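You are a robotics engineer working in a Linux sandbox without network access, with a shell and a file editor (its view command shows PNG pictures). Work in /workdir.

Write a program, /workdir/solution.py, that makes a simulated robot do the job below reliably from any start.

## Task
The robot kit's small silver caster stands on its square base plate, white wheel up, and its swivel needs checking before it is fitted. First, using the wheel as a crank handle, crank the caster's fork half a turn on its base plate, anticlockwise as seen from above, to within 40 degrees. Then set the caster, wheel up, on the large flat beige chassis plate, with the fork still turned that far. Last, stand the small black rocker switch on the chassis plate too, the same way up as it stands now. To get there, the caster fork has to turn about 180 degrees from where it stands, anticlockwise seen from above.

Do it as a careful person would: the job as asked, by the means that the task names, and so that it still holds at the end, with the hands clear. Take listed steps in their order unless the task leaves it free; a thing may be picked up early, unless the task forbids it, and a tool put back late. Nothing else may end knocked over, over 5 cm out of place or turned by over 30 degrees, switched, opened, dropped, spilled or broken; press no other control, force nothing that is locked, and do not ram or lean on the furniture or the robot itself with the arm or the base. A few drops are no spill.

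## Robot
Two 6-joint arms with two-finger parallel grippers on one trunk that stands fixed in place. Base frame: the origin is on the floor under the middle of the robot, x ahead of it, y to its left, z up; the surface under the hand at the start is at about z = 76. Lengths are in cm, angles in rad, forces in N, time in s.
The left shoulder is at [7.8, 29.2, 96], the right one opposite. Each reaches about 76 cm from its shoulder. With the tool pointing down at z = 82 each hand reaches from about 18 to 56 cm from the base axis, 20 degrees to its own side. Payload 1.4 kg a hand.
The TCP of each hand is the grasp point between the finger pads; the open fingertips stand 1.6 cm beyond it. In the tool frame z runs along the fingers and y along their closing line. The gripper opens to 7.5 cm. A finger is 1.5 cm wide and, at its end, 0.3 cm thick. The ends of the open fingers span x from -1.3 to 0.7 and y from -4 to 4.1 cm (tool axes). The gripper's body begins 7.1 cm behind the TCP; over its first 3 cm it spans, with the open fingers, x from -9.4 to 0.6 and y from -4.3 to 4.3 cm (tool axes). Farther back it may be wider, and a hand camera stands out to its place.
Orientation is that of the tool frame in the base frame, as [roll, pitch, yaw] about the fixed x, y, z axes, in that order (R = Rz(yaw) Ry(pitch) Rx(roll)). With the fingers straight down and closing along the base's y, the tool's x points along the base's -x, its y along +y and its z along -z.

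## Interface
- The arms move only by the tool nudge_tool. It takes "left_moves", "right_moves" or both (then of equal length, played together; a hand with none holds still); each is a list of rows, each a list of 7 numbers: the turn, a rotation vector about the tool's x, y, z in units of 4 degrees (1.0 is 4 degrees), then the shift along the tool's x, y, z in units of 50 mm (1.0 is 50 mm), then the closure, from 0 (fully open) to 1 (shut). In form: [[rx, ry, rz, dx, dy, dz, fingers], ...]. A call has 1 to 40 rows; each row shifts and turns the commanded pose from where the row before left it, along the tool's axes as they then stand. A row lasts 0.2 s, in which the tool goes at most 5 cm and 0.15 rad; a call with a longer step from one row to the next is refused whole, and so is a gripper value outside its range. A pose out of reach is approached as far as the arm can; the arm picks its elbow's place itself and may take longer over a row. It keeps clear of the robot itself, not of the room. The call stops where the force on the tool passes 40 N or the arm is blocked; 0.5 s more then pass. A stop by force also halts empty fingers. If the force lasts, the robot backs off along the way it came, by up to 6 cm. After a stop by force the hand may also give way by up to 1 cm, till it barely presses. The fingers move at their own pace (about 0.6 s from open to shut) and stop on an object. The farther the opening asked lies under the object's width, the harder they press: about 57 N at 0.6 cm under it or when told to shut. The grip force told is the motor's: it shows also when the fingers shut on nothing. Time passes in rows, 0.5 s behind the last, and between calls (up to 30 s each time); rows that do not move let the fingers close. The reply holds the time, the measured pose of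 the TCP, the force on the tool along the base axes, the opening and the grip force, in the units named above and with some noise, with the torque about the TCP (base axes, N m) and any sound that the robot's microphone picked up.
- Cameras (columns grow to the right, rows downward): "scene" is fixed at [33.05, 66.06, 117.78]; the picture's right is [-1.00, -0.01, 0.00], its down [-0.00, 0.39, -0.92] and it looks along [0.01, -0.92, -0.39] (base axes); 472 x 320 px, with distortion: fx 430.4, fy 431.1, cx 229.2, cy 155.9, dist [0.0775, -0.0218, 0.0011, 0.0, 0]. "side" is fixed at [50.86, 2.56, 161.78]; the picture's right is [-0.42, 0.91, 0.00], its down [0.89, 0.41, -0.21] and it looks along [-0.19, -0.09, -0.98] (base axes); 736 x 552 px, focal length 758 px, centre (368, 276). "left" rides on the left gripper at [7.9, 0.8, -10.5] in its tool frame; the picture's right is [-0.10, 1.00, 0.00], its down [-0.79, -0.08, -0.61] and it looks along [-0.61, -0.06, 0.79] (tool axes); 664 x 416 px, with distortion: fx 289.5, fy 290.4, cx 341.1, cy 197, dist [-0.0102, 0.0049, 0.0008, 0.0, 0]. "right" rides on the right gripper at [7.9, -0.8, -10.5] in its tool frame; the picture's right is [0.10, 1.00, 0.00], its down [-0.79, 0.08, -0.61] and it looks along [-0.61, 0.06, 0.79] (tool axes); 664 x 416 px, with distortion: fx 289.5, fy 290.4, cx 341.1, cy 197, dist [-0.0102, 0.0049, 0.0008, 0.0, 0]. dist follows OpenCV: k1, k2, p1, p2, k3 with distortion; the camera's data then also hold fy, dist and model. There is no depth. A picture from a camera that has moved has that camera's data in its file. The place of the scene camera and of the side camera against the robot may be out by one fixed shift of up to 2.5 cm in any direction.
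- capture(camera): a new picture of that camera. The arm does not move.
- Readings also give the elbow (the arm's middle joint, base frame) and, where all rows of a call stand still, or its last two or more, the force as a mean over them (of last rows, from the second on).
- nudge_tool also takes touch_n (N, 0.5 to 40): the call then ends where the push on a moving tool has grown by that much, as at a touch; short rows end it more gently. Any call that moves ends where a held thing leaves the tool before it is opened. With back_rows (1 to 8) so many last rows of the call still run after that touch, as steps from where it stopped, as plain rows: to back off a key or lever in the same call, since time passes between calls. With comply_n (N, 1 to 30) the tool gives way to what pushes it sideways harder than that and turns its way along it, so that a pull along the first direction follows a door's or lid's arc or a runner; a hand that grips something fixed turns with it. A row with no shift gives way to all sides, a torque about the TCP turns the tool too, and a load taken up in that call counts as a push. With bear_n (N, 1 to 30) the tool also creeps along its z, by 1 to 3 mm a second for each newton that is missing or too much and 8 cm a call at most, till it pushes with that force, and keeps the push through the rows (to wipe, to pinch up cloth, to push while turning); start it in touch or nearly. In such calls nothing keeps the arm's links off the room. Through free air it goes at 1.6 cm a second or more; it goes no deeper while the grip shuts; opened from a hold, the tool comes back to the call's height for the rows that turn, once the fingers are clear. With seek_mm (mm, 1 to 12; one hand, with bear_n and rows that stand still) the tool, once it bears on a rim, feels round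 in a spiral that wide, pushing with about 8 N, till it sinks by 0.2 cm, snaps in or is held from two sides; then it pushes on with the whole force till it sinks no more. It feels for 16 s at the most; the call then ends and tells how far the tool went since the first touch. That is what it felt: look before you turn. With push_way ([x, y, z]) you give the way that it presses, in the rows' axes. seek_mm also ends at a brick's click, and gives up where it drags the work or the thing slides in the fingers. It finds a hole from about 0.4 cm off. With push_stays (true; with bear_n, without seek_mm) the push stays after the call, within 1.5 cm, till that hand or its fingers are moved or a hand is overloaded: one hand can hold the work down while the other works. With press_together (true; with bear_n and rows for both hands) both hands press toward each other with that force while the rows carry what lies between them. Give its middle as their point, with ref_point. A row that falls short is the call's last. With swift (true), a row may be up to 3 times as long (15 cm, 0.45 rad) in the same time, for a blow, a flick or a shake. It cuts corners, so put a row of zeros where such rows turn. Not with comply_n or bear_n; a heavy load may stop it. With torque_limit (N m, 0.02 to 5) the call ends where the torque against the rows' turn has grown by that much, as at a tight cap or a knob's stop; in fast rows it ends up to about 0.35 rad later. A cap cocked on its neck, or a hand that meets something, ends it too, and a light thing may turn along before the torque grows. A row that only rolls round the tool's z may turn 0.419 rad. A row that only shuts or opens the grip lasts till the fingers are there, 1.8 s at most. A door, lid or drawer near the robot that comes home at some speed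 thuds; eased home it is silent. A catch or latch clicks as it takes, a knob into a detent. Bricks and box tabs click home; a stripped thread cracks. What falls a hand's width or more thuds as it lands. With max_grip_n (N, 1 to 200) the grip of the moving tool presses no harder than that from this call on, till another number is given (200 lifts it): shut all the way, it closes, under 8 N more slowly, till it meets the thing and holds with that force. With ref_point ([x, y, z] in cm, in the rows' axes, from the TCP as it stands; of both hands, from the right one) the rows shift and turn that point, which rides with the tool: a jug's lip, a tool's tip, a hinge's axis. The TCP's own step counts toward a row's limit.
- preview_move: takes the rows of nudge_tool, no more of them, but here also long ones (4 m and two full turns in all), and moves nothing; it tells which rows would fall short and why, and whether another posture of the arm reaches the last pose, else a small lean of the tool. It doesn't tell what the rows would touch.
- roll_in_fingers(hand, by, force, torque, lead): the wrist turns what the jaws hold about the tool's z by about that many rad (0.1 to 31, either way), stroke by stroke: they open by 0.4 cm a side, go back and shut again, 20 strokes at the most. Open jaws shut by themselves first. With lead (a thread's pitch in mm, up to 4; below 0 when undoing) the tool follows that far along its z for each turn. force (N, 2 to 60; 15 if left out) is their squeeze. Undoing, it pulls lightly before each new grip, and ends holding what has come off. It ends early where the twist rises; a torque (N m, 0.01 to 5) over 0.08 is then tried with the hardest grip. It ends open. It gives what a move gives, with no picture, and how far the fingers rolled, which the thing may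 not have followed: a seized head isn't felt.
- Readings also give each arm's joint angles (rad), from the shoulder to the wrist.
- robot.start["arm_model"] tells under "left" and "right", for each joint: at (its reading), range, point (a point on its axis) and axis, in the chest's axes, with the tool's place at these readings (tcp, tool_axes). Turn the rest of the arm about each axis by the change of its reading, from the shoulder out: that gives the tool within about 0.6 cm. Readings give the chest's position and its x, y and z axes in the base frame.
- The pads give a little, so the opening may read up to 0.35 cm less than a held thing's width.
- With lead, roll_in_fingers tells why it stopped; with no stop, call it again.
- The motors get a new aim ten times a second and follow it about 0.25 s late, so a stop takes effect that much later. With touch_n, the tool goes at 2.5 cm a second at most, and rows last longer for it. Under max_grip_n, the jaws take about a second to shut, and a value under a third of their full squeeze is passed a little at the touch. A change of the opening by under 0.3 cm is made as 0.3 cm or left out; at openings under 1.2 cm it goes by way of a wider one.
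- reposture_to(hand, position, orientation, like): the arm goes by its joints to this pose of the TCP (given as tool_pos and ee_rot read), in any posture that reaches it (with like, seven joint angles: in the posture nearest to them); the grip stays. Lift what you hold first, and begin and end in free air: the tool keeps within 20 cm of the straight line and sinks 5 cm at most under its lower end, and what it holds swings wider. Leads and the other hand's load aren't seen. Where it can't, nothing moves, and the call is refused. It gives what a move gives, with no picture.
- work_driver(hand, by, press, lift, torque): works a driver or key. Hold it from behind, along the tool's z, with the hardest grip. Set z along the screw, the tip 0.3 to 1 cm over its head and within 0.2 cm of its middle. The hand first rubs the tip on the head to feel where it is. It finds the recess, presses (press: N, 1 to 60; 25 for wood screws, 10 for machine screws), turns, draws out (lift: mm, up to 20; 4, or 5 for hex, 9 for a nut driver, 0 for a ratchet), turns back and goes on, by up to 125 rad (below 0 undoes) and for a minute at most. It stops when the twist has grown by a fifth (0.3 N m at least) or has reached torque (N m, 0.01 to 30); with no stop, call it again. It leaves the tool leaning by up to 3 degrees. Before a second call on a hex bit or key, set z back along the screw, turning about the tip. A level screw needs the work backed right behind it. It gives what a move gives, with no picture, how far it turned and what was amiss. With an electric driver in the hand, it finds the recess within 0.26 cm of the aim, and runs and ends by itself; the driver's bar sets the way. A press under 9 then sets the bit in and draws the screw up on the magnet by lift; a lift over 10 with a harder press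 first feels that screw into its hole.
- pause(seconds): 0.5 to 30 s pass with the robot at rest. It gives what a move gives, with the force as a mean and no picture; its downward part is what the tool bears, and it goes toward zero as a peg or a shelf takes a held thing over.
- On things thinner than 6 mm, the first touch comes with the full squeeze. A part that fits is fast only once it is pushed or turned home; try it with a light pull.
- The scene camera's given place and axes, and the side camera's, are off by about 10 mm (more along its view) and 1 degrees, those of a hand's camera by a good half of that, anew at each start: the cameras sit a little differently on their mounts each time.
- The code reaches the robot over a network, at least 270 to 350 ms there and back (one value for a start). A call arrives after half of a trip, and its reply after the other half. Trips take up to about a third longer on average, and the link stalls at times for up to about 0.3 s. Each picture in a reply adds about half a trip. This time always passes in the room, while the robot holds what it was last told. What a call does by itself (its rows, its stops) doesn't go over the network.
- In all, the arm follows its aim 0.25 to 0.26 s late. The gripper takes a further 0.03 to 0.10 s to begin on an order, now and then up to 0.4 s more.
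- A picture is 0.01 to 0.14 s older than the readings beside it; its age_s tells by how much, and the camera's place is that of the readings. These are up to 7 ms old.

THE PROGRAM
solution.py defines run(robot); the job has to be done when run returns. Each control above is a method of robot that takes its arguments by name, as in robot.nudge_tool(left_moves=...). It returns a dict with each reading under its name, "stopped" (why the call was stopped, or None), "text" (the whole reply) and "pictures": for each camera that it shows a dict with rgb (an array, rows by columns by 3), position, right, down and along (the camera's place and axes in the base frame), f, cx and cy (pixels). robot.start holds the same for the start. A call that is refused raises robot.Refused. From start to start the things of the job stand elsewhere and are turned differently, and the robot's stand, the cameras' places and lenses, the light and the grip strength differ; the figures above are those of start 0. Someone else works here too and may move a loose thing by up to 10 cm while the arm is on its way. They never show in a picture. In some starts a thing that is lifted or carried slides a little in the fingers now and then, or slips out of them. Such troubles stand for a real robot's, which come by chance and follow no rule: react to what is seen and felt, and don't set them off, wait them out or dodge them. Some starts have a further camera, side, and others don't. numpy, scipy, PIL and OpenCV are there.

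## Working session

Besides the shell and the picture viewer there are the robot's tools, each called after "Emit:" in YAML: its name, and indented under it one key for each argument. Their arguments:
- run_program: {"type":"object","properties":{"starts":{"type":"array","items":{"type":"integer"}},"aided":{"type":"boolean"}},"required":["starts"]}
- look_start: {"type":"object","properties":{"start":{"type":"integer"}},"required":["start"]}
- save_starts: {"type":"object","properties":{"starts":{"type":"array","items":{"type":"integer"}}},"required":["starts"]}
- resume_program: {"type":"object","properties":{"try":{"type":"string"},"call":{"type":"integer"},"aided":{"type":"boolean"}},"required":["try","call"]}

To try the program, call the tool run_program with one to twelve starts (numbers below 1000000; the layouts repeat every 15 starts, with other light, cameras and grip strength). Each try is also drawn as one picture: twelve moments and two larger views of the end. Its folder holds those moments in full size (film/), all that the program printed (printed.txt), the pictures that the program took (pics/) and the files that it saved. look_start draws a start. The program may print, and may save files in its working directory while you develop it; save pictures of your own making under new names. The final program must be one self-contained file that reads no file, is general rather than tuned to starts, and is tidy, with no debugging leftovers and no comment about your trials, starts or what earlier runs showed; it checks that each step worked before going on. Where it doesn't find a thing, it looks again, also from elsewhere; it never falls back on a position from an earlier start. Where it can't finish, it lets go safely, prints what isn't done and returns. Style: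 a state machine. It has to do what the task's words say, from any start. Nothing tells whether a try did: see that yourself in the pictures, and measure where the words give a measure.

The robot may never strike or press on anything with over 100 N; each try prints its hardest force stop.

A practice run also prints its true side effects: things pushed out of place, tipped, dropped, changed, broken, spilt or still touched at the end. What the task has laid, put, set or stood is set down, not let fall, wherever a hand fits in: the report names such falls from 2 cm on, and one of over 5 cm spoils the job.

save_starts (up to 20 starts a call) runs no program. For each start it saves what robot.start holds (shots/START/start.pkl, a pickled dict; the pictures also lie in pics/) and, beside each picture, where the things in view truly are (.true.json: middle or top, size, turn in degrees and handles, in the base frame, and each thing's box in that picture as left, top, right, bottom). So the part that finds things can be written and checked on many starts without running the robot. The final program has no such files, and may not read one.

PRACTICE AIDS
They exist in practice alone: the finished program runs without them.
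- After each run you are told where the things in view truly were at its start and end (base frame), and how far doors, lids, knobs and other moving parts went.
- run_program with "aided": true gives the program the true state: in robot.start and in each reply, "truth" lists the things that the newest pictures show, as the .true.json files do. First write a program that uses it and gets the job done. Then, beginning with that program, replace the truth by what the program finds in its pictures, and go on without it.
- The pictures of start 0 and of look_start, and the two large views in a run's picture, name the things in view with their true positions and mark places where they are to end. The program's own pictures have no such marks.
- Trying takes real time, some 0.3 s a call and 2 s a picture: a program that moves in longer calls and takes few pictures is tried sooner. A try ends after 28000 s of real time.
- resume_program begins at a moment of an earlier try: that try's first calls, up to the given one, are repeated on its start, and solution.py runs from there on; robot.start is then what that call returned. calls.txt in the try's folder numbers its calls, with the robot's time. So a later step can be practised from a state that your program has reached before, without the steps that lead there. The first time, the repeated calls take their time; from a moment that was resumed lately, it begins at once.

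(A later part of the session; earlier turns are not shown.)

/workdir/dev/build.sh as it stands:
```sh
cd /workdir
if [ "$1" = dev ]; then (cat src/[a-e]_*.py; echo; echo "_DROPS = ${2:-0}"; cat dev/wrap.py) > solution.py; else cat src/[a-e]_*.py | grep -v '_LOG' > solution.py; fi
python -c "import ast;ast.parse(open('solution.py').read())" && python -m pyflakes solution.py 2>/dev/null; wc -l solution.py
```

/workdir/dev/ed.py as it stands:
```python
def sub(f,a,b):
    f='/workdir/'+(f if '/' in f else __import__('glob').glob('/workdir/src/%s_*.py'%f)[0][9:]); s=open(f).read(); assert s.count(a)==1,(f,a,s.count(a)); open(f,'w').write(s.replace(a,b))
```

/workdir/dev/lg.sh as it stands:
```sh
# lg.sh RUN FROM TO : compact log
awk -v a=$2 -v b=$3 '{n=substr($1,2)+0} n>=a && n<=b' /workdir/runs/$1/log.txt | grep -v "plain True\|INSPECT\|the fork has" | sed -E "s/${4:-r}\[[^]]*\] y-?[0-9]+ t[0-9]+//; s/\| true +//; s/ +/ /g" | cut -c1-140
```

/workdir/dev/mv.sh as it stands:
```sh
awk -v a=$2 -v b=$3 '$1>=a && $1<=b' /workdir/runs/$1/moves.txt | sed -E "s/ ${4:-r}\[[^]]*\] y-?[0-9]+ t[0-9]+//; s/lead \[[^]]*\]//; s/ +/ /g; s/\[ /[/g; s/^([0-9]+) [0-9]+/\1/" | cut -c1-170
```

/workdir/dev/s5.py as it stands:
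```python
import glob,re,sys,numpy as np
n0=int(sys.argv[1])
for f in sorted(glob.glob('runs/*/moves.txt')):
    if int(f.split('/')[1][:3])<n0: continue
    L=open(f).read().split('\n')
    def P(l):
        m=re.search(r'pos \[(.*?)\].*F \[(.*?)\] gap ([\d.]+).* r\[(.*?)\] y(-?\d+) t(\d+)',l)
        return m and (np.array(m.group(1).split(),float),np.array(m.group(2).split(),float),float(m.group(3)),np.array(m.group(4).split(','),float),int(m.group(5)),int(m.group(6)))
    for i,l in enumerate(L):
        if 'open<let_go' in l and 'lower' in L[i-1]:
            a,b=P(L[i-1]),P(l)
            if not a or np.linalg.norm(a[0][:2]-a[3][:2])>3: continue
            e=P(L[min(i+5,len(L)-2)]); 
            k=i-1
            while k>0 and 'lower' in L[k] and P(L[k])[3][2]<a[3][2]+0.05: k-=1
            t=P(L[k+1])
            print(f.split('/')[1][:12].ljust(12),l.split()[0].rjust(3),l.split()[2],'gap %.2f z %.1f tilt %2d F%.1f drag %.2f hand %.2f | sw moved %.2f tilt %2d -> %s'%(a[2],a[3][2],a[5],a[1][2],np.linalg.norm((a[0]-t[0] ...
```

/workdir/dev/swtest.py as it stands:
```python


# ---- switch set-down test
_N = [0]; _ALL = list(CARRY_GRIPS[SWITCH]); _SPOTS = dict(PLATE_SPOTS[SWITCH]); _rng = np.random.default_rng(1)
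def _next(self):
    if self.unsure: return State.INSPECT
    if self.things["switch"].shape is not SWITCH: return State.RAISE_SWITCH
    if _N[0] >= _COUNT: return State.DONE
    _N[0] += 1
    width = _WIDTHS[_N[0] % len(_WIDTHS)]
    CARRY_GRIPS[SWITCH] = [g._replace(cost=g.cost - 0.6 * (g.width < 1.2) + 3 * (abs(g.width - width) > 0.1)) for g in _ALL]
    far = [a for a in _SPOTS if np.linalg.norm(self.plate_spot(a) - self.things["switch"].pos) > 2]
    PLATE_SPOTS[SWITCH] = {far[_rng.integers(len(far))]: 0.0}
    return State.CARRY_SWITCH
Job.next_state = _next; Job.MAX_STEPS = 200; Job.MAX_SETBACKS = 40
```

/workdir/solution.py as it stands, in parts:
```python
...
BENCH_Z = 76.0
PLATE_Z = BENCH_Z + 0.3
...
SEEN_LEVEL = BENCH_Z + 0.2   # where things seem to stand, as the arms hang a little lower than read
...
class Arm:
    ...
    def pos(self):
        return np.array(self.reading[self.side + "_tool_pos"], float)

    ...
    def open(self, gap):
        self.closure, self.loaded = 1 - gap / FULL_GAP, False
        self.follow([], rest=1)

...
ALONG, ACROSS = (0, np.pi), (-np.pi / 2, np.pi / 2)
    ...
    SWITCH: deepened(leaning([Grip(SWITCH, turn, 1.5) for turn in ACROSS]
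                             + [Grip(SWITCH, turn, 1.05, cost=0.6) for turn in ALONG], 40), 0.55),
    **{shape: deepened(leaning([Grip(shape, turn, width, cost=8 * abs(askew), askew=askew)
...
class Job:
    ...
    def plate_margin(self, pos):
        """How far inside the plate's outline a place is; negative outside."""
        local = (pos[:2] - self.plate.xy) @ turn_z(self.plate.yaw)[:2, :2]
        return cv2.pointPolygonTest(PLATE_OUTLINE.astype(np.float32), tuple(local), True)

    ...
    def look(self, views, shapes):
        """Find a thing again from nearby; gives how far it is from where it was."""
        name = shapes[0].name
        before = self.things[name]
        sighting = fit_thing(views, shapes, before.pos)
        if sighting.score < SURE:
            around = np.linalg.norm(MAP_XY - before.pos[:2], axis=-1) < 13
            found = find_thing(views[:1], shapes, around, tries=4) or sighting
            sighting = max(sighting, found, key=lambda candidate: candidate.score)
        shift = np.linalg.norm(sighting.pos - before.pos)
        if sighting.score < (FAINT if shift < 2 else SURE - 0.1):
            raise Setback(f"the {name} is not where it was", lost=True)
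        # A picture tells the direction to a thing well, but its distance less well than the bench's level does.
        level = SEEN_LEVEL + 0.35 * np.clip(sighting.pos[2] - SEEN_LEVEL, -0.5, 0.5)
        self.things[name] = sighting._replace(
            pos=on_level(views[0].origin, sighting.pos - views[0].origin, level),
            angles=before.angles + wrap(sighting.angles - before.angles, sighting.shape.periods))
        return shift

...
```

```bash
cd /workdir && python - <<'E'
exec(open('dev/ed.py').read())
sub('e','for turn in ALONG], 40), 0.55),','for turn in ALONG], 40), 0.65),')
sub('e','''        level = SEEN_LEVEL + 0.35 * np.clip(sighting.pos[2] - SEEN_LEVEL, -0.5, 0.5)
''','''        level = SEEN_LEVEL + (PLATE_Z - BENCH_Z) * (self.plate_margin(sighting.pos) > 0)
        level += 0.35 * np.clip(sighting.pos[2] - level, -0.5, 0.5)
''')
E
sh dev/build.sh dev 0; (echo "_COUNT = 12; _WIDTHS = (1.5, 1.5, 1.05)"; cat dev/swtest.py) >> solution.py
```

```text
1378 solution.py
```

Emit:
run_program:
  starts: [97,106,119,123,130]
  aided: true

```text
start 97: the program ran to its end; ended at 1138 s after 692 calls; force stops 0; side effects: none; picture: runs/027_start97/film.png
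truly, at the start (base frame, cm): caster fork middle [60.4, 20.9, 76.7], turned to -0.0 degrees (shut 0.0, open 360.0); caster middle [60.5, 20.8, 76.1], turned 44.0 degrees; chassis plate middle [48.8, -21.4, 76.1], turned -122.0 degrees; rocker switch middle [41.9, 12.7, 76.7], turned 50.0 degrees; rocker middle [41.9, 12.7, 77.5], turned to 11.0 degrees (shut 11.0, open -11.0); steel parts dish middle [70.0, -8.5, 78.1], turned -90.0 degrees; red lead middle [69.7, 55.8, 77.1]; battery holder middle [70.3, 56.3, 76.7], turned -90.0 degrees; AA battery middle [70.3, 50.5, 76.7], turned 0.0 degrees; AA battery middle [70.3, 49.1, 76.7], turned 0.0 degrees; AA battery middle [70.3, 47.7, 76.7], turned 0.0 degrees; AA battery middle [70.3, 46.2, 76.7], turned 0.0 degrees; caster wheel middle [59.8, 22.1, 78.0], turned to 0.0 degrees (shut 0.0, open 360.0)
truly, at the end (base frame, cm): caster fork middle [60.4, 20.9, 76.7], turned to -0.0 degrees (shut 0.0, open 360.0); caster middle [60.5, 20.8, 76.1], turned 44.0 degrees; chassis plate middle [49.9, -20.8, 76.1], turned -122.0 degrees; rocker switch middle [47.5, -25.8, 77.0], turned -35.0 degrees; rocker middle [47.5, -25.8, 77.8], turned to 11.0 degrees (shut 11.0, open -11.0); pliers middle [51.8, -51.7, 76.8], turned -20.0 degrees; sponge middle [46.0, -66.0, 77.6]; caster wheel middle [59.8, 22.1, 78.0], turned to 0.0 degrees (shut 0.0, open 360.0); battery lead middle [68.6, 34.8, 76.2]; kitchen scale tare button middle [55.4, -70.5, 77.9], slid to -0.0 (shut 0.0, open 0.2); battery clip middle [69.0, 31.2, 76.3], turned -95.0 degrees; 9 volt battery middle [70.7, 42.3, 76.8], turned -90.0 degrees; AA battery middle [70.3, 46.2, 76.7], turned 0.0 degrees; AA battery middle [70.3, 47.7, 76.7], turned 0.0 degrees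; solder reel middle [72.2, -37.6, 77.3], turned -90.0 degrees; barrel plug middle [71.4, 37.5, 76.4], turned -89.0 degrees
truly, parts that move: caster fork turns from 0 (shut) to 360 (open) degrees: -0 at the start, -0 to -0 on the way, -0 at the end; rocker turns from 11 (shut) to -11 (open) degrees: 11 at the start, 10.9 to 11 on the way, 11 at the end; caster wheel turns from 0 (shut) to 360 (open) degrees: 0 at the start, 0 to 0 on the way, 0 at the end; test key slides from 0 (shut) to 3 (open) mm: -0 at the start, -0 to -0 on the way, -0 at the end; ribbon end turns from 0 (shut) to 75 (open) degrees: -0 at the start, -0 to -0 on the way, -0 at the end; ribbon end turns from 0 (shut) to 75 (open) degrees: -0 at the start, -0 to -0 on the way, -0 at the end; sprung contact slides from 0 (shut) to 3 (open) mm: 0 at the start, 0 to 0 on the way, 0 at the end; run key slides from 0 (shut) to 3 (open) mm: -0 at the start, -0 to -0 on the way, -0 at the end
SURVEY SWITCH (l5) SWITCH (r10) SWITCH (r10) ? RAISE_SWITCH  cpu 72

start 106: the program ran to its end; ended at 976 s after 575 calls; force stops 0; side effects: none; picture: runs/027_start106/film.png
truly, at the start (base frame, cm): caster fork middle [50.7, 21.0, 76.7], turned to -0.0 degrees (shut 0.0, open 360.0); caster middle [50.6, 21.1, 76.1], turned -104.0 degrees; chassis plate middle [56.5, -19.6, 76.1], turned -78.0 degrees; rocker switch middle [46.8, 2.8, 76.7], turned -122.0 degrees; rocker middle [46.8, 2.8, 77.5], turned to 11.0 degrees (shut 11.0, open -11.0); caster wheel middle [51.9, 20.3, 78.0], turned to 0.0 degrees (shut 0.0, open 360.0); wire offcut middle [73.8, -8.2, 77.5], turned -104.0 degrees
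truly, at the end (base frame, cm): caster fork middle [50.7, 21.0, 76.7], turned to -0.0 degrees (shut 0.0, open 360.0); caster middle [50.6, 21.1, 76.1], turned -104.0 degrees; chassis plate middle [56.7, -19.6, 76.1], turned -78.0 degrees; rocker switch middle [58.1, -25.7, 77.0], turned -82.0 degrees; pliers middle [56.8, -51.8, 76.8], turned -20.0 degrees; caster wheel middle [51.9, 20.3, 78.0], turned to 0.0 degrees (shut 0.0, open 360.0); rocker middle [58.1, -25.7, 77.8], turned to 11.0 degrees (shut 11.0, open -11.0); sponge middle [51.0, -66.0, 77.6]
truly, parts that move: caster fork turns from 0 (shut) to 360 (open) degrees: -0 at the start, -0 to -0 on the way, -0 at the end; rocker turns from 11 (shut) to -11 (open) degrees: 11 at the start, 11 to 11 on the way, 11 at the end; caster wheel turns from 0 (shut) to 360 (open) degrees: 0 at the start, 0 to 0 on the way, 0 at the end; sprung contact slides from 0 (shut) to 3 (open) mm: 0 at the start, 0 to 0 on the way, 0 at the end; test key slides from 0 (shut) to 3 (open) mm: -0 at the start, -0 to -0 on the way, -0 at the end; ribbon end turns from 0 (shut) to 75 (open) degrees: -0 at the start, -0 to -0 on the way, -0 at the end; ribbon end turns from 0 (shut) to 75 (open) degrees: -0 at the start, -0 to -0 on the way, -0 at the end; ribbon end turns from 0 (shut) to 75 (open) degrees: -0 at the start, -0 to -0 on the way, -0 at the end
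SURVEY SWITCH (r20) ? SWITCH (r25) ? SWITCH (r20) SWITCH (r2 cpu 87

start 119: the program ran to its end; ended at 1056 s after 651 calls; force stops 0; side effects: none; picture: runs/027_start119/film.png
truly, at the start (base frame, cm): caster fork middle [50.5, 17.8, 76.7], turned to -0.0 degrees (shut 0.0, open 360.0); caster middle [50.5, 17.9, 76.1], turned -171.0 degrees; chassis plate middle [53.7, -14.2, 76.1], turned -24.0 degrees; rocker switch middle [51.4, 4.3, 76.7], turned -173.0 degrees; rocker middle [51.4, 4.3, 77.5], turned to 11.0 degrees (shut 11.0, open -11.0); caster wheel middle [50.3, 16.4, 78.0], turned to 0.0 degrees (shut 0.0, open 360.0)
truly, at the end (base frame, cm): caster fork middle [50.5, 17.8, 76.7], turned to -0.0 degrees (shut 0.0, open 360.0); caster middle [50.5, 17.9, 76.1], turned -171.0 degrees; chassis plate middle [55.0, -14.4, 76.1], turned -24.0 degrees; rocker switch middle [51.2, -11.8, 77.0], turned -79.0 degrees; pliers middle [56.8, -46.7, 76.8], turned -20.0 degrees; sponge middle [51.0, -61.0, 77.6]; caster wheel middle [50.3, 16.4, 78.0], turned to 0.0 degrees (shut 0.0, open 360.0); rocker middle [51.2, -11.8, 77.8], turned to 11.0 degrees (shut 11.0, open -11.0); kitchen scale tare button middle [60.4, -65.5, 77.9], slid to -0.0 (shut 0.0, open 0.2)
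truly, parts that move: caster fork turns from 0 (shut) to 360 (open) degrees: -0 at the start, -0 to -0 on the way, -0 at the end; rocker turns from 11 (shut) to -11 (open) degrees: 11 at the start, 11 to 11 on the way, 11 at the end; caster wheel turns from 0 (shut) to 360 (open) degrees: 0 at the start, 0 to 0 on the way, 0 at the end; sprung contact slides from 0 (shut) to 3 (open) mm: 0 at the start, 0 to 0 on the way, 0 at the end; test key slides from 0 (shut) to 3 (open) mm: -0 at the start, -0 to -0 on the way, -0 at the end; ribbon end turns from 0 (shut) to 75 (open) degrees: -0 at the start, -0 to -0 on the way, -0 at the end; ribbon end turns from 0 (shut) to 75 (open) degrees: -0 at the start, -0 to -0 on the way, -0 at the end; ribbon end turns from 0 (shut) to 75 (open) degrees: -0 at the start, -0 to -0 on the way, -0 at the end
SURVEY SWITCH (l15) SWITCH (r20) SWITCH (r15) SWITCH (r20) ? cpu 100

start 123: the program ran to its end; ended at 824 s after 506 calls; force stops 0; side effects: none; picture: runs/027_start123/film.png
truly, at the start (base frame, cm): caster fork middle [50.5, -9.0, 76.7], turned to -0.0 degrees (shut 0.0, open 360.0); caster middle [50.4, -8.9, 76.1], turned -125.0 degrees; chassis plate middle [47.0, -19.6, 76.1], turned -1.0 degrees; rocker switch middle [52.6, -3.2, 76.7], turned 15.0 degrees; caster wheel middle [51.3, -10.1, 78.0], turned to 0.0 degrees (shut 0.0, open 360.0); rocker middle [52.6, -3.2, 77.5], turned to 11.0 degrees (shut 11.0, open -11.0); wire offcut middle [68.8, -13.2, 77.5], turned -104.0 degrees; wire offcut middle [70.0, -13.5, 77.5], turned -92.0 degrees; steel parts dish middle [70.0, -13.5, 78.1], turned -90.0 degrees; pliers middle [51.8, -56.8, 76.8], turned -20.0 degrees; wire offcut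 middle [71.2, -13.8, 77.5], turned -80.0 degrees; soldering tile middle [71.5, -31.5, 76.3], turned -88.0 degrees
truly, at the end (base frame, cm): caster fork middle [50.5, -9.0, 76.7], turned to -0.0 degrees (shut 0.0, open 360.0); caster middle [50.4, -8.9, 76.1], turned -125.0 degrees; chassis plate middle [47.0, -19.6, 76.1], turned -1.0 degrees; rocker switch middle [53.3, -19.9, 77.0], turned 19.0 degrees; pliers middle [51.8, -56.8, 76.8], turned -20.0 degrees; rocker middle [53.3, -19.9, 77.8], turned to 11.0 degrees (shut 11.0, open -11.0); sponge middle [46.0, -71.0, 77.6]; caster wheel middle [51.3, -10.1, 78.0], turned to 0.0 degrees (shut 0.0, open 360.0); battery lead middle [68.6, 29.8, 76.2]; solder reel middle [72.2, -42.6, 77.3], turned -90.0 degrees; battery clip middle [69.0, 26.2, 76.3], turned -95.0 degrees; soldering tile middle [71.5, -31.5, 76.3], turned -88.0 degrees; barrel plug middle [71.4, 32.5, 76.4], turned -89.0 degrees
truly, parts that move: caster fork turns from 0 (shut) to 360 (open) degrees: -0 at the start, -0 to -0 on the way, -0 at the end; caster wheel turns from 0 (shut) to 360 (open) degrees: 0 at the start, 0 to 0 on the way, 0 at the end; rocker turns from 11 (shut) to -11 (open) degrees: 11 at the start, 11 to 11 on the way, 11 at the end; sprung contact slides from 0 (shut) to 3 (open) mm: 0 at the start, 0 to 0 on the way, 0 at the end; test key slides from 0 (shut) to 3 (open) mm: -0 at the start, -0 to -0 on the way, -0 at the end; ribbon end turns from 0 (shut) to 75 (open) degrees: -0 at the start, -0 to -0 on the way, -0 at the end; ribbon end turns from 0 (shut) to 75 (open) degrees: -0 at the start, -0 to -0 on the way, -0 at the end; ribbon span turns from 0 (shut) to 75 (open) degrees: -0.8 at the start, -0.8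 to -0.8 on the way, -0.8 at the end
SURVEY SWITCH (l30) SWITCH (r10) SWITCH (r0) SWITCH (r0) SWI cpu 64

start 130: the program ran to its end; ended at 815 s after 499 calls; force stops 0; side effects: none; picture: runs/027_start130/film.png
truly, at the start (base frame, cm): caster fork middle [45.9, 21.7, 76.7], turned to -0.0 degrees (shut 0.0, open 360.0); caster middle [45.8, 21.8, 76.1], turned -121.0 degrees; chassis plate middle [42.1, -14.6, 76.1], turned 108.0 degrees; rocker switch middle [40.0, 6.9, 76.7], turned 32.0 degrees; caster wheel middle [46.8, 20.7, 78.0], turned to 0.0 degrees (shut 0.0, open 360.0); rocker middle [40.0, 6.9, 77.5], turned to 11.0 degrees (shut 11.0, open -11.0); sprung contact middle [65.0, 16.2, 78.9], slid to 0.0 (shut 0.0, open 0.3); wire offcut middle [63.8, -8.2, 77.5], turned -104.0 degrees; test key middle [65.6, 10.6, 78.3], slid to -0.0 (shut 0.0, open 0.3); battery clip middle [64.0, 31.2, 76.3], turned -95.0 degrees; steel parts dish middle [65.0, -8.5, 78.1], turned -90.0 degrees; battery lead middle [63.6, 34.8, 76.2]; cell tester middle [67.5, 13.2, 77.6], turned -90.0 degrees; ribbon end middle [67.7, 27.2, 76.3], turned to -0.0 degrees (shut 0.0, open 75.0); ribbon end middle [67.8, 28.7, 76.3], turned to -0.0 degrees (shut 0.0, open 75.0); barrel plug middle [66.4, 37.5, 76.4], turned -89.0 degrees
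truly, at the end (base frame, cm): caster fork middle [45.9, 21.7, 76.7], turned to -0.0 degrees (shut 0.0, open 360.0); caster middle [45.8, 21.8, 76.1], turned -121.0 degrees; chassis plate middle [41.8, -14.6, 76.1], turned 109.0 degrees; rocker switch middle [40.4, -9.3, 77.0], turned 40.0 degrees; pliers middle [46.8, -51.7, 76.8], turned -20.0 degrees; caster wheel middle [46.8, 20.7, 78.0], turned to 0.0 degrees (shut 0.0, open 360.0); sponge middle [41.0, -66.0, 77.6]; rocker middle [40.5, -9.3, 77.8], turned to 11.0 degrees (shut 11.0, open -11.0); battery lead middle [63.6, 34.8, 76.2]; battery clip middle [64.0, 31.2, 76.3], turned -95.0 degrees; 9 volt battery middle [65.7, 42.3, 76.8], turned -90.0 degrees; AA battery middle [65.3, 46.2, 76.7], turned 0.0 degrees; AA battery middle [65.3, 47.7, 76.7], turned 0.0 degrees; AA battery middle [65.3, 49.1, 76.7], turned 0.0 degrees; barrel plug middle [66.4, 37.5, 76.4], turned -89.0 degrees; AA battery middle [65.3, 50.5, 76.7], turned 0.0 degrees
truly, parts that move: caster fork turns from 0 (shut) to 360 (open) degrees: -0 at the start, -0 to -0 on the way, -0 at the end; caster wheel turns from 0 (shut) to 360 (open) degrees: 0 at the start, 0 to 0 on the way, 0 at the end; rocker turns from 11 (shut) to -11 (open) degrees: 11 at the start, 11 to 11 on the way, 11 at the end; sprung contact slides from 0 (shut) to 3 (open) mm: 0 at the start, 0 to 0 on the way, 0 at the end; test key slides from 0 (shut) to 3 (open) mm: -0 at the start, -0 to -0 on the way, -0 at the end; ribbon end turns from 0 (shut) to 75 (open) degrees: -0 at the start, -0 to -0 on the way, -0 at the end; ribbon end turns from 0 (shut) to 75 (open) degrees: -0 at the start, -0 to -0 on the way, -0 at the end; ribbon end turns from 0 (shut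) to 75 (open) degrees: -0 at the start, -0 to -0 on the way, -0 at the end
SURVEY SWITCH (r10) SWITCH (r0) SWITCH (r0) SWITCH (r0) SWIT cpu 48
```

```bash
cd /workdir && python dev/s5.py 27 | cut -c5- | awk '{ if ($(NF-4)>0.3 || $NF>10 || $9>6 || $12>0.3) print }'; python dev/s5.py 27 | wc -l;  grep "setback" runs/027*/log.txt; grep -c RAISE runs/027*/log.txt; python dev/s8.py 27
```

```text
start106 116 r gap 0.96 z 77.0 tilt  2 F2.4 drag 0.47 hand 0.10 | sw moved 0.10 tilt  0 -> 0
start106 255 r gap 0.99 z 77.0 tilt  7 F2.5 drag 0.20 hand 0.27 | sw moved 0.00 tilt  0 -> 0
start106 306 r gap 1.52 z 77.0 tilt  1 F3.6 drag 0.43 hand 0.09 | sw moved 0.00 tilt  0 -> 0
start119 250 r gap 0.97 z 77.0 tilt  5 F3.0 drag 0.63 hand 0.35 | sw moved 0.10 tilt  0 -> 0
start119 323 r gap 0.95 z 77.0 tilt  2 F3.7 drag 0.34 hand 0.08 | sw moved 0.10 tilt  0 -> 0
start119 367 r gap 0.97 z 77.0 tilt  2 F4.3 drag 0.51 hand 0.03 | sw moved 0.10 tilt  0 -> 0
start119 454 r gap 0.99 z 76.7 tilt 77 F3.5 drag 0.13 hand 0.54 | sw moved 0.00 tilt 81 -> 81
start119 560 r gap 1.46 z 77.0 tilt  1 F3.4 drag 0.43 hand 0.01 | sw moved 0.00 tilt  0 -> 0
start119 613 r gap 1.46 z 77.0 tilt  0 F3.1 drag 0.40 hand 0.38 | sw moved 0.00 tilt  0 -> 0
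start123  57 l gap 1.47 z 76.7 tilt  2 F3.1 drag 0.41 hand 0.11 | sw moved 0.10 tilt  0 -> 0
start97  144 r gap 1.47 z 77.0 tilt  1 F3.6 drag 0.03 hand 0.07 | sw moved 2.13 tilt 169 -> 169
start97  191 r gap 0.96 z 76.9 tilt 169 F4.0 drag 0.03 hand 0.33 | sw moved 0.00 tilt 169 -> 169
start97  237 r gap 0.96 z 76.7 tilt 86 F2.9 drag 0.11 hand 0.12 | sw moved 0.10 tilt 81 -> 81
start97  279 r gap 0.97 z 76.7 tilt 81 F4.3 drag 0.07 hand 1.03 | sw moved 0.00 tilt 81 -> 81
start97  325 r gap 0.96 z 76.7 tilt  2 F2.7 drag 0.50 hand 0.13 | sw moved 0.00 tilt  0 -> 0
63
runs/027_start119/log.txt:[275]   setback: the right fingers closed to 0.72 cm instead of 1.05 cm
runs/027_start119/log.txt:[392]   setback: the right fingers closed to 0.49 cm instead of 1.05 cm
runs/027_start119/log.txt:[639]   setback: the right arm stopped in row 2 (right hand): the held thing left the tool; the commanded pose is now the measured one
runs/027_start106/log.txt:0
runs/027_start119/log.txt:2
runs/027_start123/log.txt:0
runs/027_start130/log.txt:0
runs/027_start97/log.txt:4
1.05 20
  flange from tip 0.38-0.60 lean 7 kicks 0/3
  flange from tip 0.62-0.65 lean 12 kicks 0/3
  flange from tip 0.69-0.73 lean 10 kicks 0/3
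  flange from tip 0.73-0.74 lean 15 kicks 0/3
  flange from tip 0.77-0.80 lean 10 kicks 0/2
  flange from tip 0.81-0.86 lean 18 kicks 0/2
  flange from tip 0.87-0.89 lean 12 kicks 0/2
  flange from tip 0.99-1.13 lean 25 kicks 0/2
1.5 34
  flange from tip 0.33-0.46 lean 18 kicks 1/5
  flange from tip 0.47-0.56 lean 8 kicks 0/5
  flange from tip 0.58-0.62 lean 8 kicks 0/4
  flange from tip 0.64-0.69 lean 4 kicks 0/4
  flange from tip 0.70-0.71 lean 8 kicks 0/4
  flange from tip 0.73-0.84 lean 8 kicks 0/4
  flange from tip 0.87-0.97 lean 11 kicks 0/4
  flange from tip 0.99-1.08 lean 14 kicks 0/4
kick 0 53 F, dz at open, lead z [ 3.26 -0.18 -0.88] [0.74 0.16 0.14]
kick 1 1 F, dz at open, lead z [ 3.6   0.08 -0.78] [0. 0. 0.]
```

```bash
cd /workdir && sh dev/mv.sh 027_start97 118 148 c | cut -c1-200 | sed -n '1,6p;17,40p'; sh dev/lg.sh 027_start97 110 146 c | cut -c1-170
```

```text
119 r steer<grasp pos [47.01 -22.85 82.3 ] err [-0.03 -0.04 -0. ] rot [0.3 -0.4 0.2] F [1. 0.6 2. ] gap 3.58 r[47.5, -23.3, 77.0] y46 t0 f-0 
120 r steer<grasp pos [47.28 -23.01 81.2 ] err [-0.03 -0.06 0.05] rot [0.3 -0.4 0.1] F [-0.5 1.1 1.5] gap 3.58 r[47.5, -23.3, 77.0] y46 t0 f-0 
122 r steer<grasp pos [47.5 -23.03 80.39] err [0.12 0.01 0.03] rot [0.3 -0.5 -0.2] F [0.1 0.6 2.1] gap 3.58 r[47.5, -23.3, 77.0] y46 t0 f-0 
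123 r steer<grasp pos [47.38 -23.09 79.59] err [-0.07 0.03 0.03] rot [0.3 -0.6 -0.5] F [1.2 0.5 1.6] gap 3.58 r[47.5, -23.3, 77.0] y46 t0 f-0 
124 r steer<grasp pos [47.48 -23.22 78.76] err [-0.05 -0.02 -0. ] rot [0.1 -0.6 -0.1] F [0.2 -0.2 2.4] gap 3.58 r[47.5, -23.3, 77.0] y46 t0 f-0 
125 r grip<grasp pos [47.43 -23.27 78.66] err [-0.1 -0.07 -0.1 ] rot [0.2 -0.4 -0.2] F [-0.05 0.63 1.78] gap 1.47 r[47.5, -23.4, 77.0] y47 t0 f-0 
137 r lower<lower pos [51.61 -16.95 79.59] err [0.16 0.07 0.31] rot [0.7 -0.4 -0.1] F [-0.67 -0.43 1.92] gap 1.47 r[51.7, -17.3, 77.9] y47 t1 f-0 
138 r lower<lower pos [51.59 -16.91 79.2 ] err [0.14 0.11 0.27] rot [0.6 -0.4 -0.1] F [0.48 -0.61 1.88] gap 1.47 r[51.7, -17.3, 77.5] y47 t1 f-0 
139 r lower<lower pos [51.58 -16.92 78.73] err [0.13 0.1 0.15] rot [0.7 -0.3 0. ] F [-0.26 -0.43 1.33] gap 1.47 r[51.7, -17.3, 77.0] y47 t1 f-0 
140 r lower<lower pos [51.61 -16.91 78.69] err [0.16 0.11 0.46] rot [0.6 -0.4 -0.1] F [-0.41 -0.39 3.63] gap 1.47 r[51.7, -17.2, 77.0] y47 t1 f-0 
141 r lower<lower pos [51.6 -16.89 78.68] err [0.15 0.13 0.8 ] rot [0.6 -0.4 -0.1] F [-0.32 -0.55 4.39] gap 1.47 r[51.7, -17.2, 77.0] y47 t1 f-0 
142 r lower<lower pos [51.61 -16.89 78.66] err [0.16 0.13 1.13] rot [0.6 -0.3 -0. ] F [-0.74 -1.03 5.86] gap 1.47 r[51.7, -17.2, 77.0] y47 t1 f-0 
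143 r stay<lower pos [51.61 -16.91 78.7 ] err [0. -0.02 0.04] rot [0.6 -0.4 -0.1] F [2.3 0.4 3.6] gap 1.47 r[51.7, -17.2, 77.0] y47 t1 f-0 
144 r open<let_go pos [51.63 -16.98 78.78] err [0.02 -0.09 0.12] rot [0.7 -0.4 -0.1] F [0.47 0.21 0.36] gap 4.07 r[50.3, -15.6, 77.2] y40 t169 f-0 
145 r steer<let_go pos [51.46 -16.87 78.76] err [-0.05 -0.08 -0.7 ] rot [0.4 -0.1 -0. ] F [-2.1 -1.1 0.5] gap 4.07 r[50.3, -15.6, 77.2] y40 t169 f-0 
146 r steer<let_go pos [50.91 -16.8 78.97] err [-0.49 -0.1 -1.29] rot [0.1 1.1 0. ] F [-0.4 -0.6 -1.3] gap 4.07 r[50.3, -15.6, 77.2] y40 t169 f-0 
147 r steer<let_go pos [51.11 -16.74 80.61] err [-0.19 -0.14 -0.45] rot [0.1 1.3 -0. ] F [0. -0.5 -1.1] gap 4.07 r[50.3, -15.6, 77.2] y40 t169 f-0 
148 r steer<let_go pos [50.92 -16.37 83.3 ] err [-0.07 -0.06 -0.16] rot [0.1 1.4 -0. ] F [-0.5 -0.1 -1.7] gap 4.07 r[50.3, -15.6, 77.2] y40 t169 f-0 
[114] look 16 r z83.2 switch [ 47.52 -23.37 76.33] [47.] sc 1.19 mg 0.25 r[47.5, -23.3, 77.0] y46 t0 f-0
[114] plate 16 (array([ 48.75, -21.5 ]), 237) [0.58 0.67] ([48.8, -21.4], -122.0)
[114] CARRY_SWITCH
[114] grasp right switch turn -90 askew 0 lean 10 width 1.5
[118] look 17 r z83.4 switch [ 47.74 -23.37 76.42] [47.] sc 1.14 mg 0.54 r[47.5, -23.3, 77.0] y46 t0 f-0
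[121] look 18 r z81.2 switch [ 47.65 -23.32 76.43] [47.] sc 1.16 mg 0.58 r[47.5, -23.3, 77.0] y46 t0 f-0
[126] gripped [ 47.43 -23.27 78.66] 1.47 r[47.5, -23.4, 77.0] y47 t0 f-0
[134] plate 19 (array([ 49. , -21.25]), 238) [0.72 0.85] ([48.8, -21.4], -122.0)
[143] lowered [ 51.61 -16.91 78.7 ] expected 78.83 r[51.7, -17.2, 77.0] y47 t1 f-0
```

```bash
cd /workdir && for a in "262 277" "380 394" "620 640"; do sh dev/lg.sh 027_start119 $a c | cut -c1-170;  sh dev/mv.sh 027_start119 $a c | cut -c1-200 | tail -7; done
```

```text
[264] look 37 r z81.0 switch [ 59.45 -16.79 76.33] [8.] sc 1.14 mg 0.47 r[60.1, -16.6, 77.0] y-171 t0 f-0
[266] look 38 r z81.0 switch [ 59.48 -16.82 76.33] [7.] sc 1.15 mg 0.58 r[60.1, -16.6, 77.0] y-171 t0 f-0
[270] look 39 r z81.1 switch [ 59.51 -16.83 76.33] [7.] sc 1.13 mg 0.20 r[60.1, -16.6, 77.0] y-171 t0 f-0
[275] setback: the right fingers closed to 0.72 cm instead of 1.05 cm
271 r steer<grasp pos [58.18 -16.86 80.89] err [-0.09 0.1 0.61] rot [0.1 0. -0. ] F [-6.6 -1.5 -0.3] gap 3.27 r[60.1, -16.6, 77.0] y-171 t0 f-0 
272 r steer<grasp pos [58.53 -16.88 79.61] err [-0.12 0.04 0.13] rot [0. 0.4 -0.2] F [-6.4 -2.3 0.9] gap 3.27 r[60.1, -16.6, 77.0] y-171 t0 f-0 
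273 r steer<grasp pos [58.96 -16.9 78.69] err [-0.07 -0.01 0.01] rot [-0.1 0.5 -0.4] F [-6.6 -1.4 1.4] gap 3.27 r[60.1, -16.6, 77.0] y-171 t0 f-0 
274 r grip<grasp pos [59.43 -16.72 78.92] err [0.4 0.17 0.24] rot [0.3 -0.5 0.1] F [-3.01 -0.52 0.98] gap 0.72 r[59.9, -16.3, 77.1] y-172 t11 f-0 
275 r grip<grasp pos [59.44 -16.73 78.93] err [0.41 0.16 0.25] rot [0.3 -0.5 0.1] F [-3.68 -0.7 1.26] gap 0.72 r[59.9, -16.3, 77.1] y-172 t11 f-0 
276 r get_clear<run pos [59.44 -16.73 78.93] err [0.41 0.16 0.25] rot [0.3 -0.5 0.1] F [-3.58 -0.5 1.47] gap 0.72 r[59.9, -16.4, 77.1] y-172 t11 f-0 
277 r open<let_go pos [59.46 -16.74 78.93] err [0.43 0.15 0.25] rot [0.3 -0.5 0. ] F [-4.52 -0.92 1.19] gap 3.33 r[60.1, -16.4, 77.0] y-173 t0 f-0 
[380] look 54 r z81.2 switch [ 56.24 -15.68 76.33] [4.] sc 1.10 mg 0.59 r[56.8, -15.3, 77.0] y-174 t0 f-0
[382] look 55 r z81.0 switch [ 56.21 -15.68 76.33] [4.] sc 1.10 mg 0.54 r[56.8, -15.3, 77.0] y-174 t0 f-0
[387] look 56 r z80.8 switch [ 56.21 -15.61 76.33] [4.] sc 1.10 mg 0.52 r[56.8, -15.3, 77.0] y-174 t0 f-0
[392] setback: the right fingers closed to 0.49 cm instead of 1.05 cm
388 r steer<grasp pos [54.71 -15.83 80.6 ] err [-0.28 -0.09 0.32] rot [0.2 -0.3 0.1] F [-2.8 -1.1 1.4] gap 3.27 r[56.8, -15.3, 77.0] y-174 t0 f-0 
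389 r steer<grasp pos [55.28 -15.71 79.51] err [-0.08 -0.01 0.03] rot [0.1 -0.2 -0.1] F [-5.6 -1. 0.9] gap 3.27 r[56.8, -15.3, 77.0] y-174 t0 f-0 
390 r steer<grasp pos [55.61 -15.69 78.67] err [-0.13 -0.04 -0.01] rot [-0.1 0.1 -0. ] F [-4.3 -0.5 0.7] gap 3.27 r[56.8, -15.3, 77.0] y-174 t0 f-0 
391 r grip<grasp pos [55.75 -15.75 78.71] err [0.01 -0.1 0.03] rot [-0.1 0.1 -0. ] F [-5.11 -1.36 1.2 ] gap 0.74 r[56.9, -15.4, 77.0] y-172 t2 f-0 
392 r grip<grasp pos [55.76 -15.75 78.71] err [0.02 -0.1 0.03] rot [-0.1 0.1 -0. ] F [-4.3 -1.05 0.99] gap 0.49 r[58.7, -14.9, 77.0] y-162 t81 f-0 
393 r get_clear<run pos [55.76 -15.75 78.71] err [0.02 -0.1 0.03] rot [-0.1 -0.1 -0. ] F [-4.42 -0.98 0.97] gap 0.49 r[58.7, -14.9, 77.0] y-162 t81 f-0 
394 r open<let_go pos [55.77 -15.76 78.71] err [0.03 -0.11 0.03] rot [-0.1 -0.1 -0. ] F [-4.68 -1.03 0.69] gap 3.1 r[58.7, -14.9, 77.0] y-162 t81 f-0 
[620] look 83 r z85.5 switch [ 50.58 -12.11 76.33] [-80.] sc 1.01 mg 0.29 r[51.0, -11.7, 77.0] y-77 t0 f-0
[620] plate 83 (array([ 54.5, -15. ]), 335) [0.61 0.76] ([55.0, -14.4], -24.0)
[620] CARRY_SWITCH
[620] grasp right switch turn 90 askew 0 lean 25 width 1.5
[624] look 84 r z83.5 switch [ 50.46 -12.21 76.33] [-79.] sc 0.88 mg 0.16 r[51.0, -11.7, 77.0] y-77 t0 f-0
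[627] look 85 r z81.2 switch [ 50.52 -12.25 76.33] [-79.] sc 0.94 mg 0.32 r[51.0, -11.7, 77.0] y-77 t0 f-0
[629] look 86 r z81.1 switch [ 50.48 -12.25 76.33] [-79.] sc 0.96 mg 0.35 r[51.0, -11.7, 77.0] y-77 t0 f-0
[633] look 87 r z80.8 switch [ 50.44 -12.24 76.33] [-79.] sc 0.93 mg 0.36 r[51.0, -11.7, 77.0] y-77 t0 f-0
[638] gripped [ 50.19 -12.25 78.7 ] 1.46 r[51.0, -11.7, 77.0] y-78 t1 f-0
[639] setback: the right arm stopped in row 2 (right hand): the held thing left the tool; the commanded pose is now the measured one
634 r steer<grasp pos [49.15 -12.49 80.78] err [-0.12 -0.01 0.5 ] rot [0.1 0.3 -0.2] F [-3.9 -2.5 0.9] gap 3.67 r[51.0, -11.7, 77.0] y-77 t0 f-0 
635 r steer<grasp pos [49.39 -12.43 79.32] err [-0.23 -0.02 -0.16] rot [-0.1 0.7 -0.4] F [-5.7 -1.7 0.2] gap 3.67 r[51.0, -11.7, 77.0] y-77 t0 f-0 
636 r steer<grasp pos [49.94 -12.31 78.71] err [-0.03 0.03 0.03] rot [0. 0.3 -0.6] F [-5.1 -0.9 0. ] gap 3.67 r[51.0, -11.7, 77.0] y-77 t0 f-0 
637 r grip<grasp pos [50.19 -12.24 78.7 ] err [0.22 0.1 0.02] rot [0.2 0.1 -0.3] F [-2.49 -0.49 1.11] gap 1.46 r[51.0, -11.7, 77.0] y-78 t1 f-0 
638 r grip<grasp pos [50.19 -12.25 78.7 ] err [0.22 0.09 0.02] rot [0.2 0.1 -0.3] F [-0.89 0.27 1.25] gap 1.46 r[51.0, -11.7, 77.0] y-78 t1 f-0 
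639 r steer<carry pos [49.93 -12.38 78.68] err [-0.04 -0.04 -0.67] rot [-0.1 0.6 -0.3] F [0.5 0.1 -1.9] gap 1.48 r[51.2, -11.8, 77.0] y-79 t0 f-0 stopped in row 2 (right 
640 r get_clear<run pos [49.9 -12.33 78.66] err [-0.03 0.05 -0.02] rot [-0. -0. -0.] F [-0.11 -0.1 -0.14] gap 1.2 r[51.2, -11.8, 77.0] y-79 t0 f-0 
```

```bash
cd /workdir && python - <<'E'
exec(open('dev/ed.py').read())
sub('e','for turn in ALONG], 40), 0.65),','for turn in ALONG], 40), 0.48),')
E
sh dev/build.sh dev 0; (echo "_COUNT = 14; _WIDTHS = (1.5,)"; cat dev/swtest.py) >> solution.py
```

```text
1378 solution.py
```

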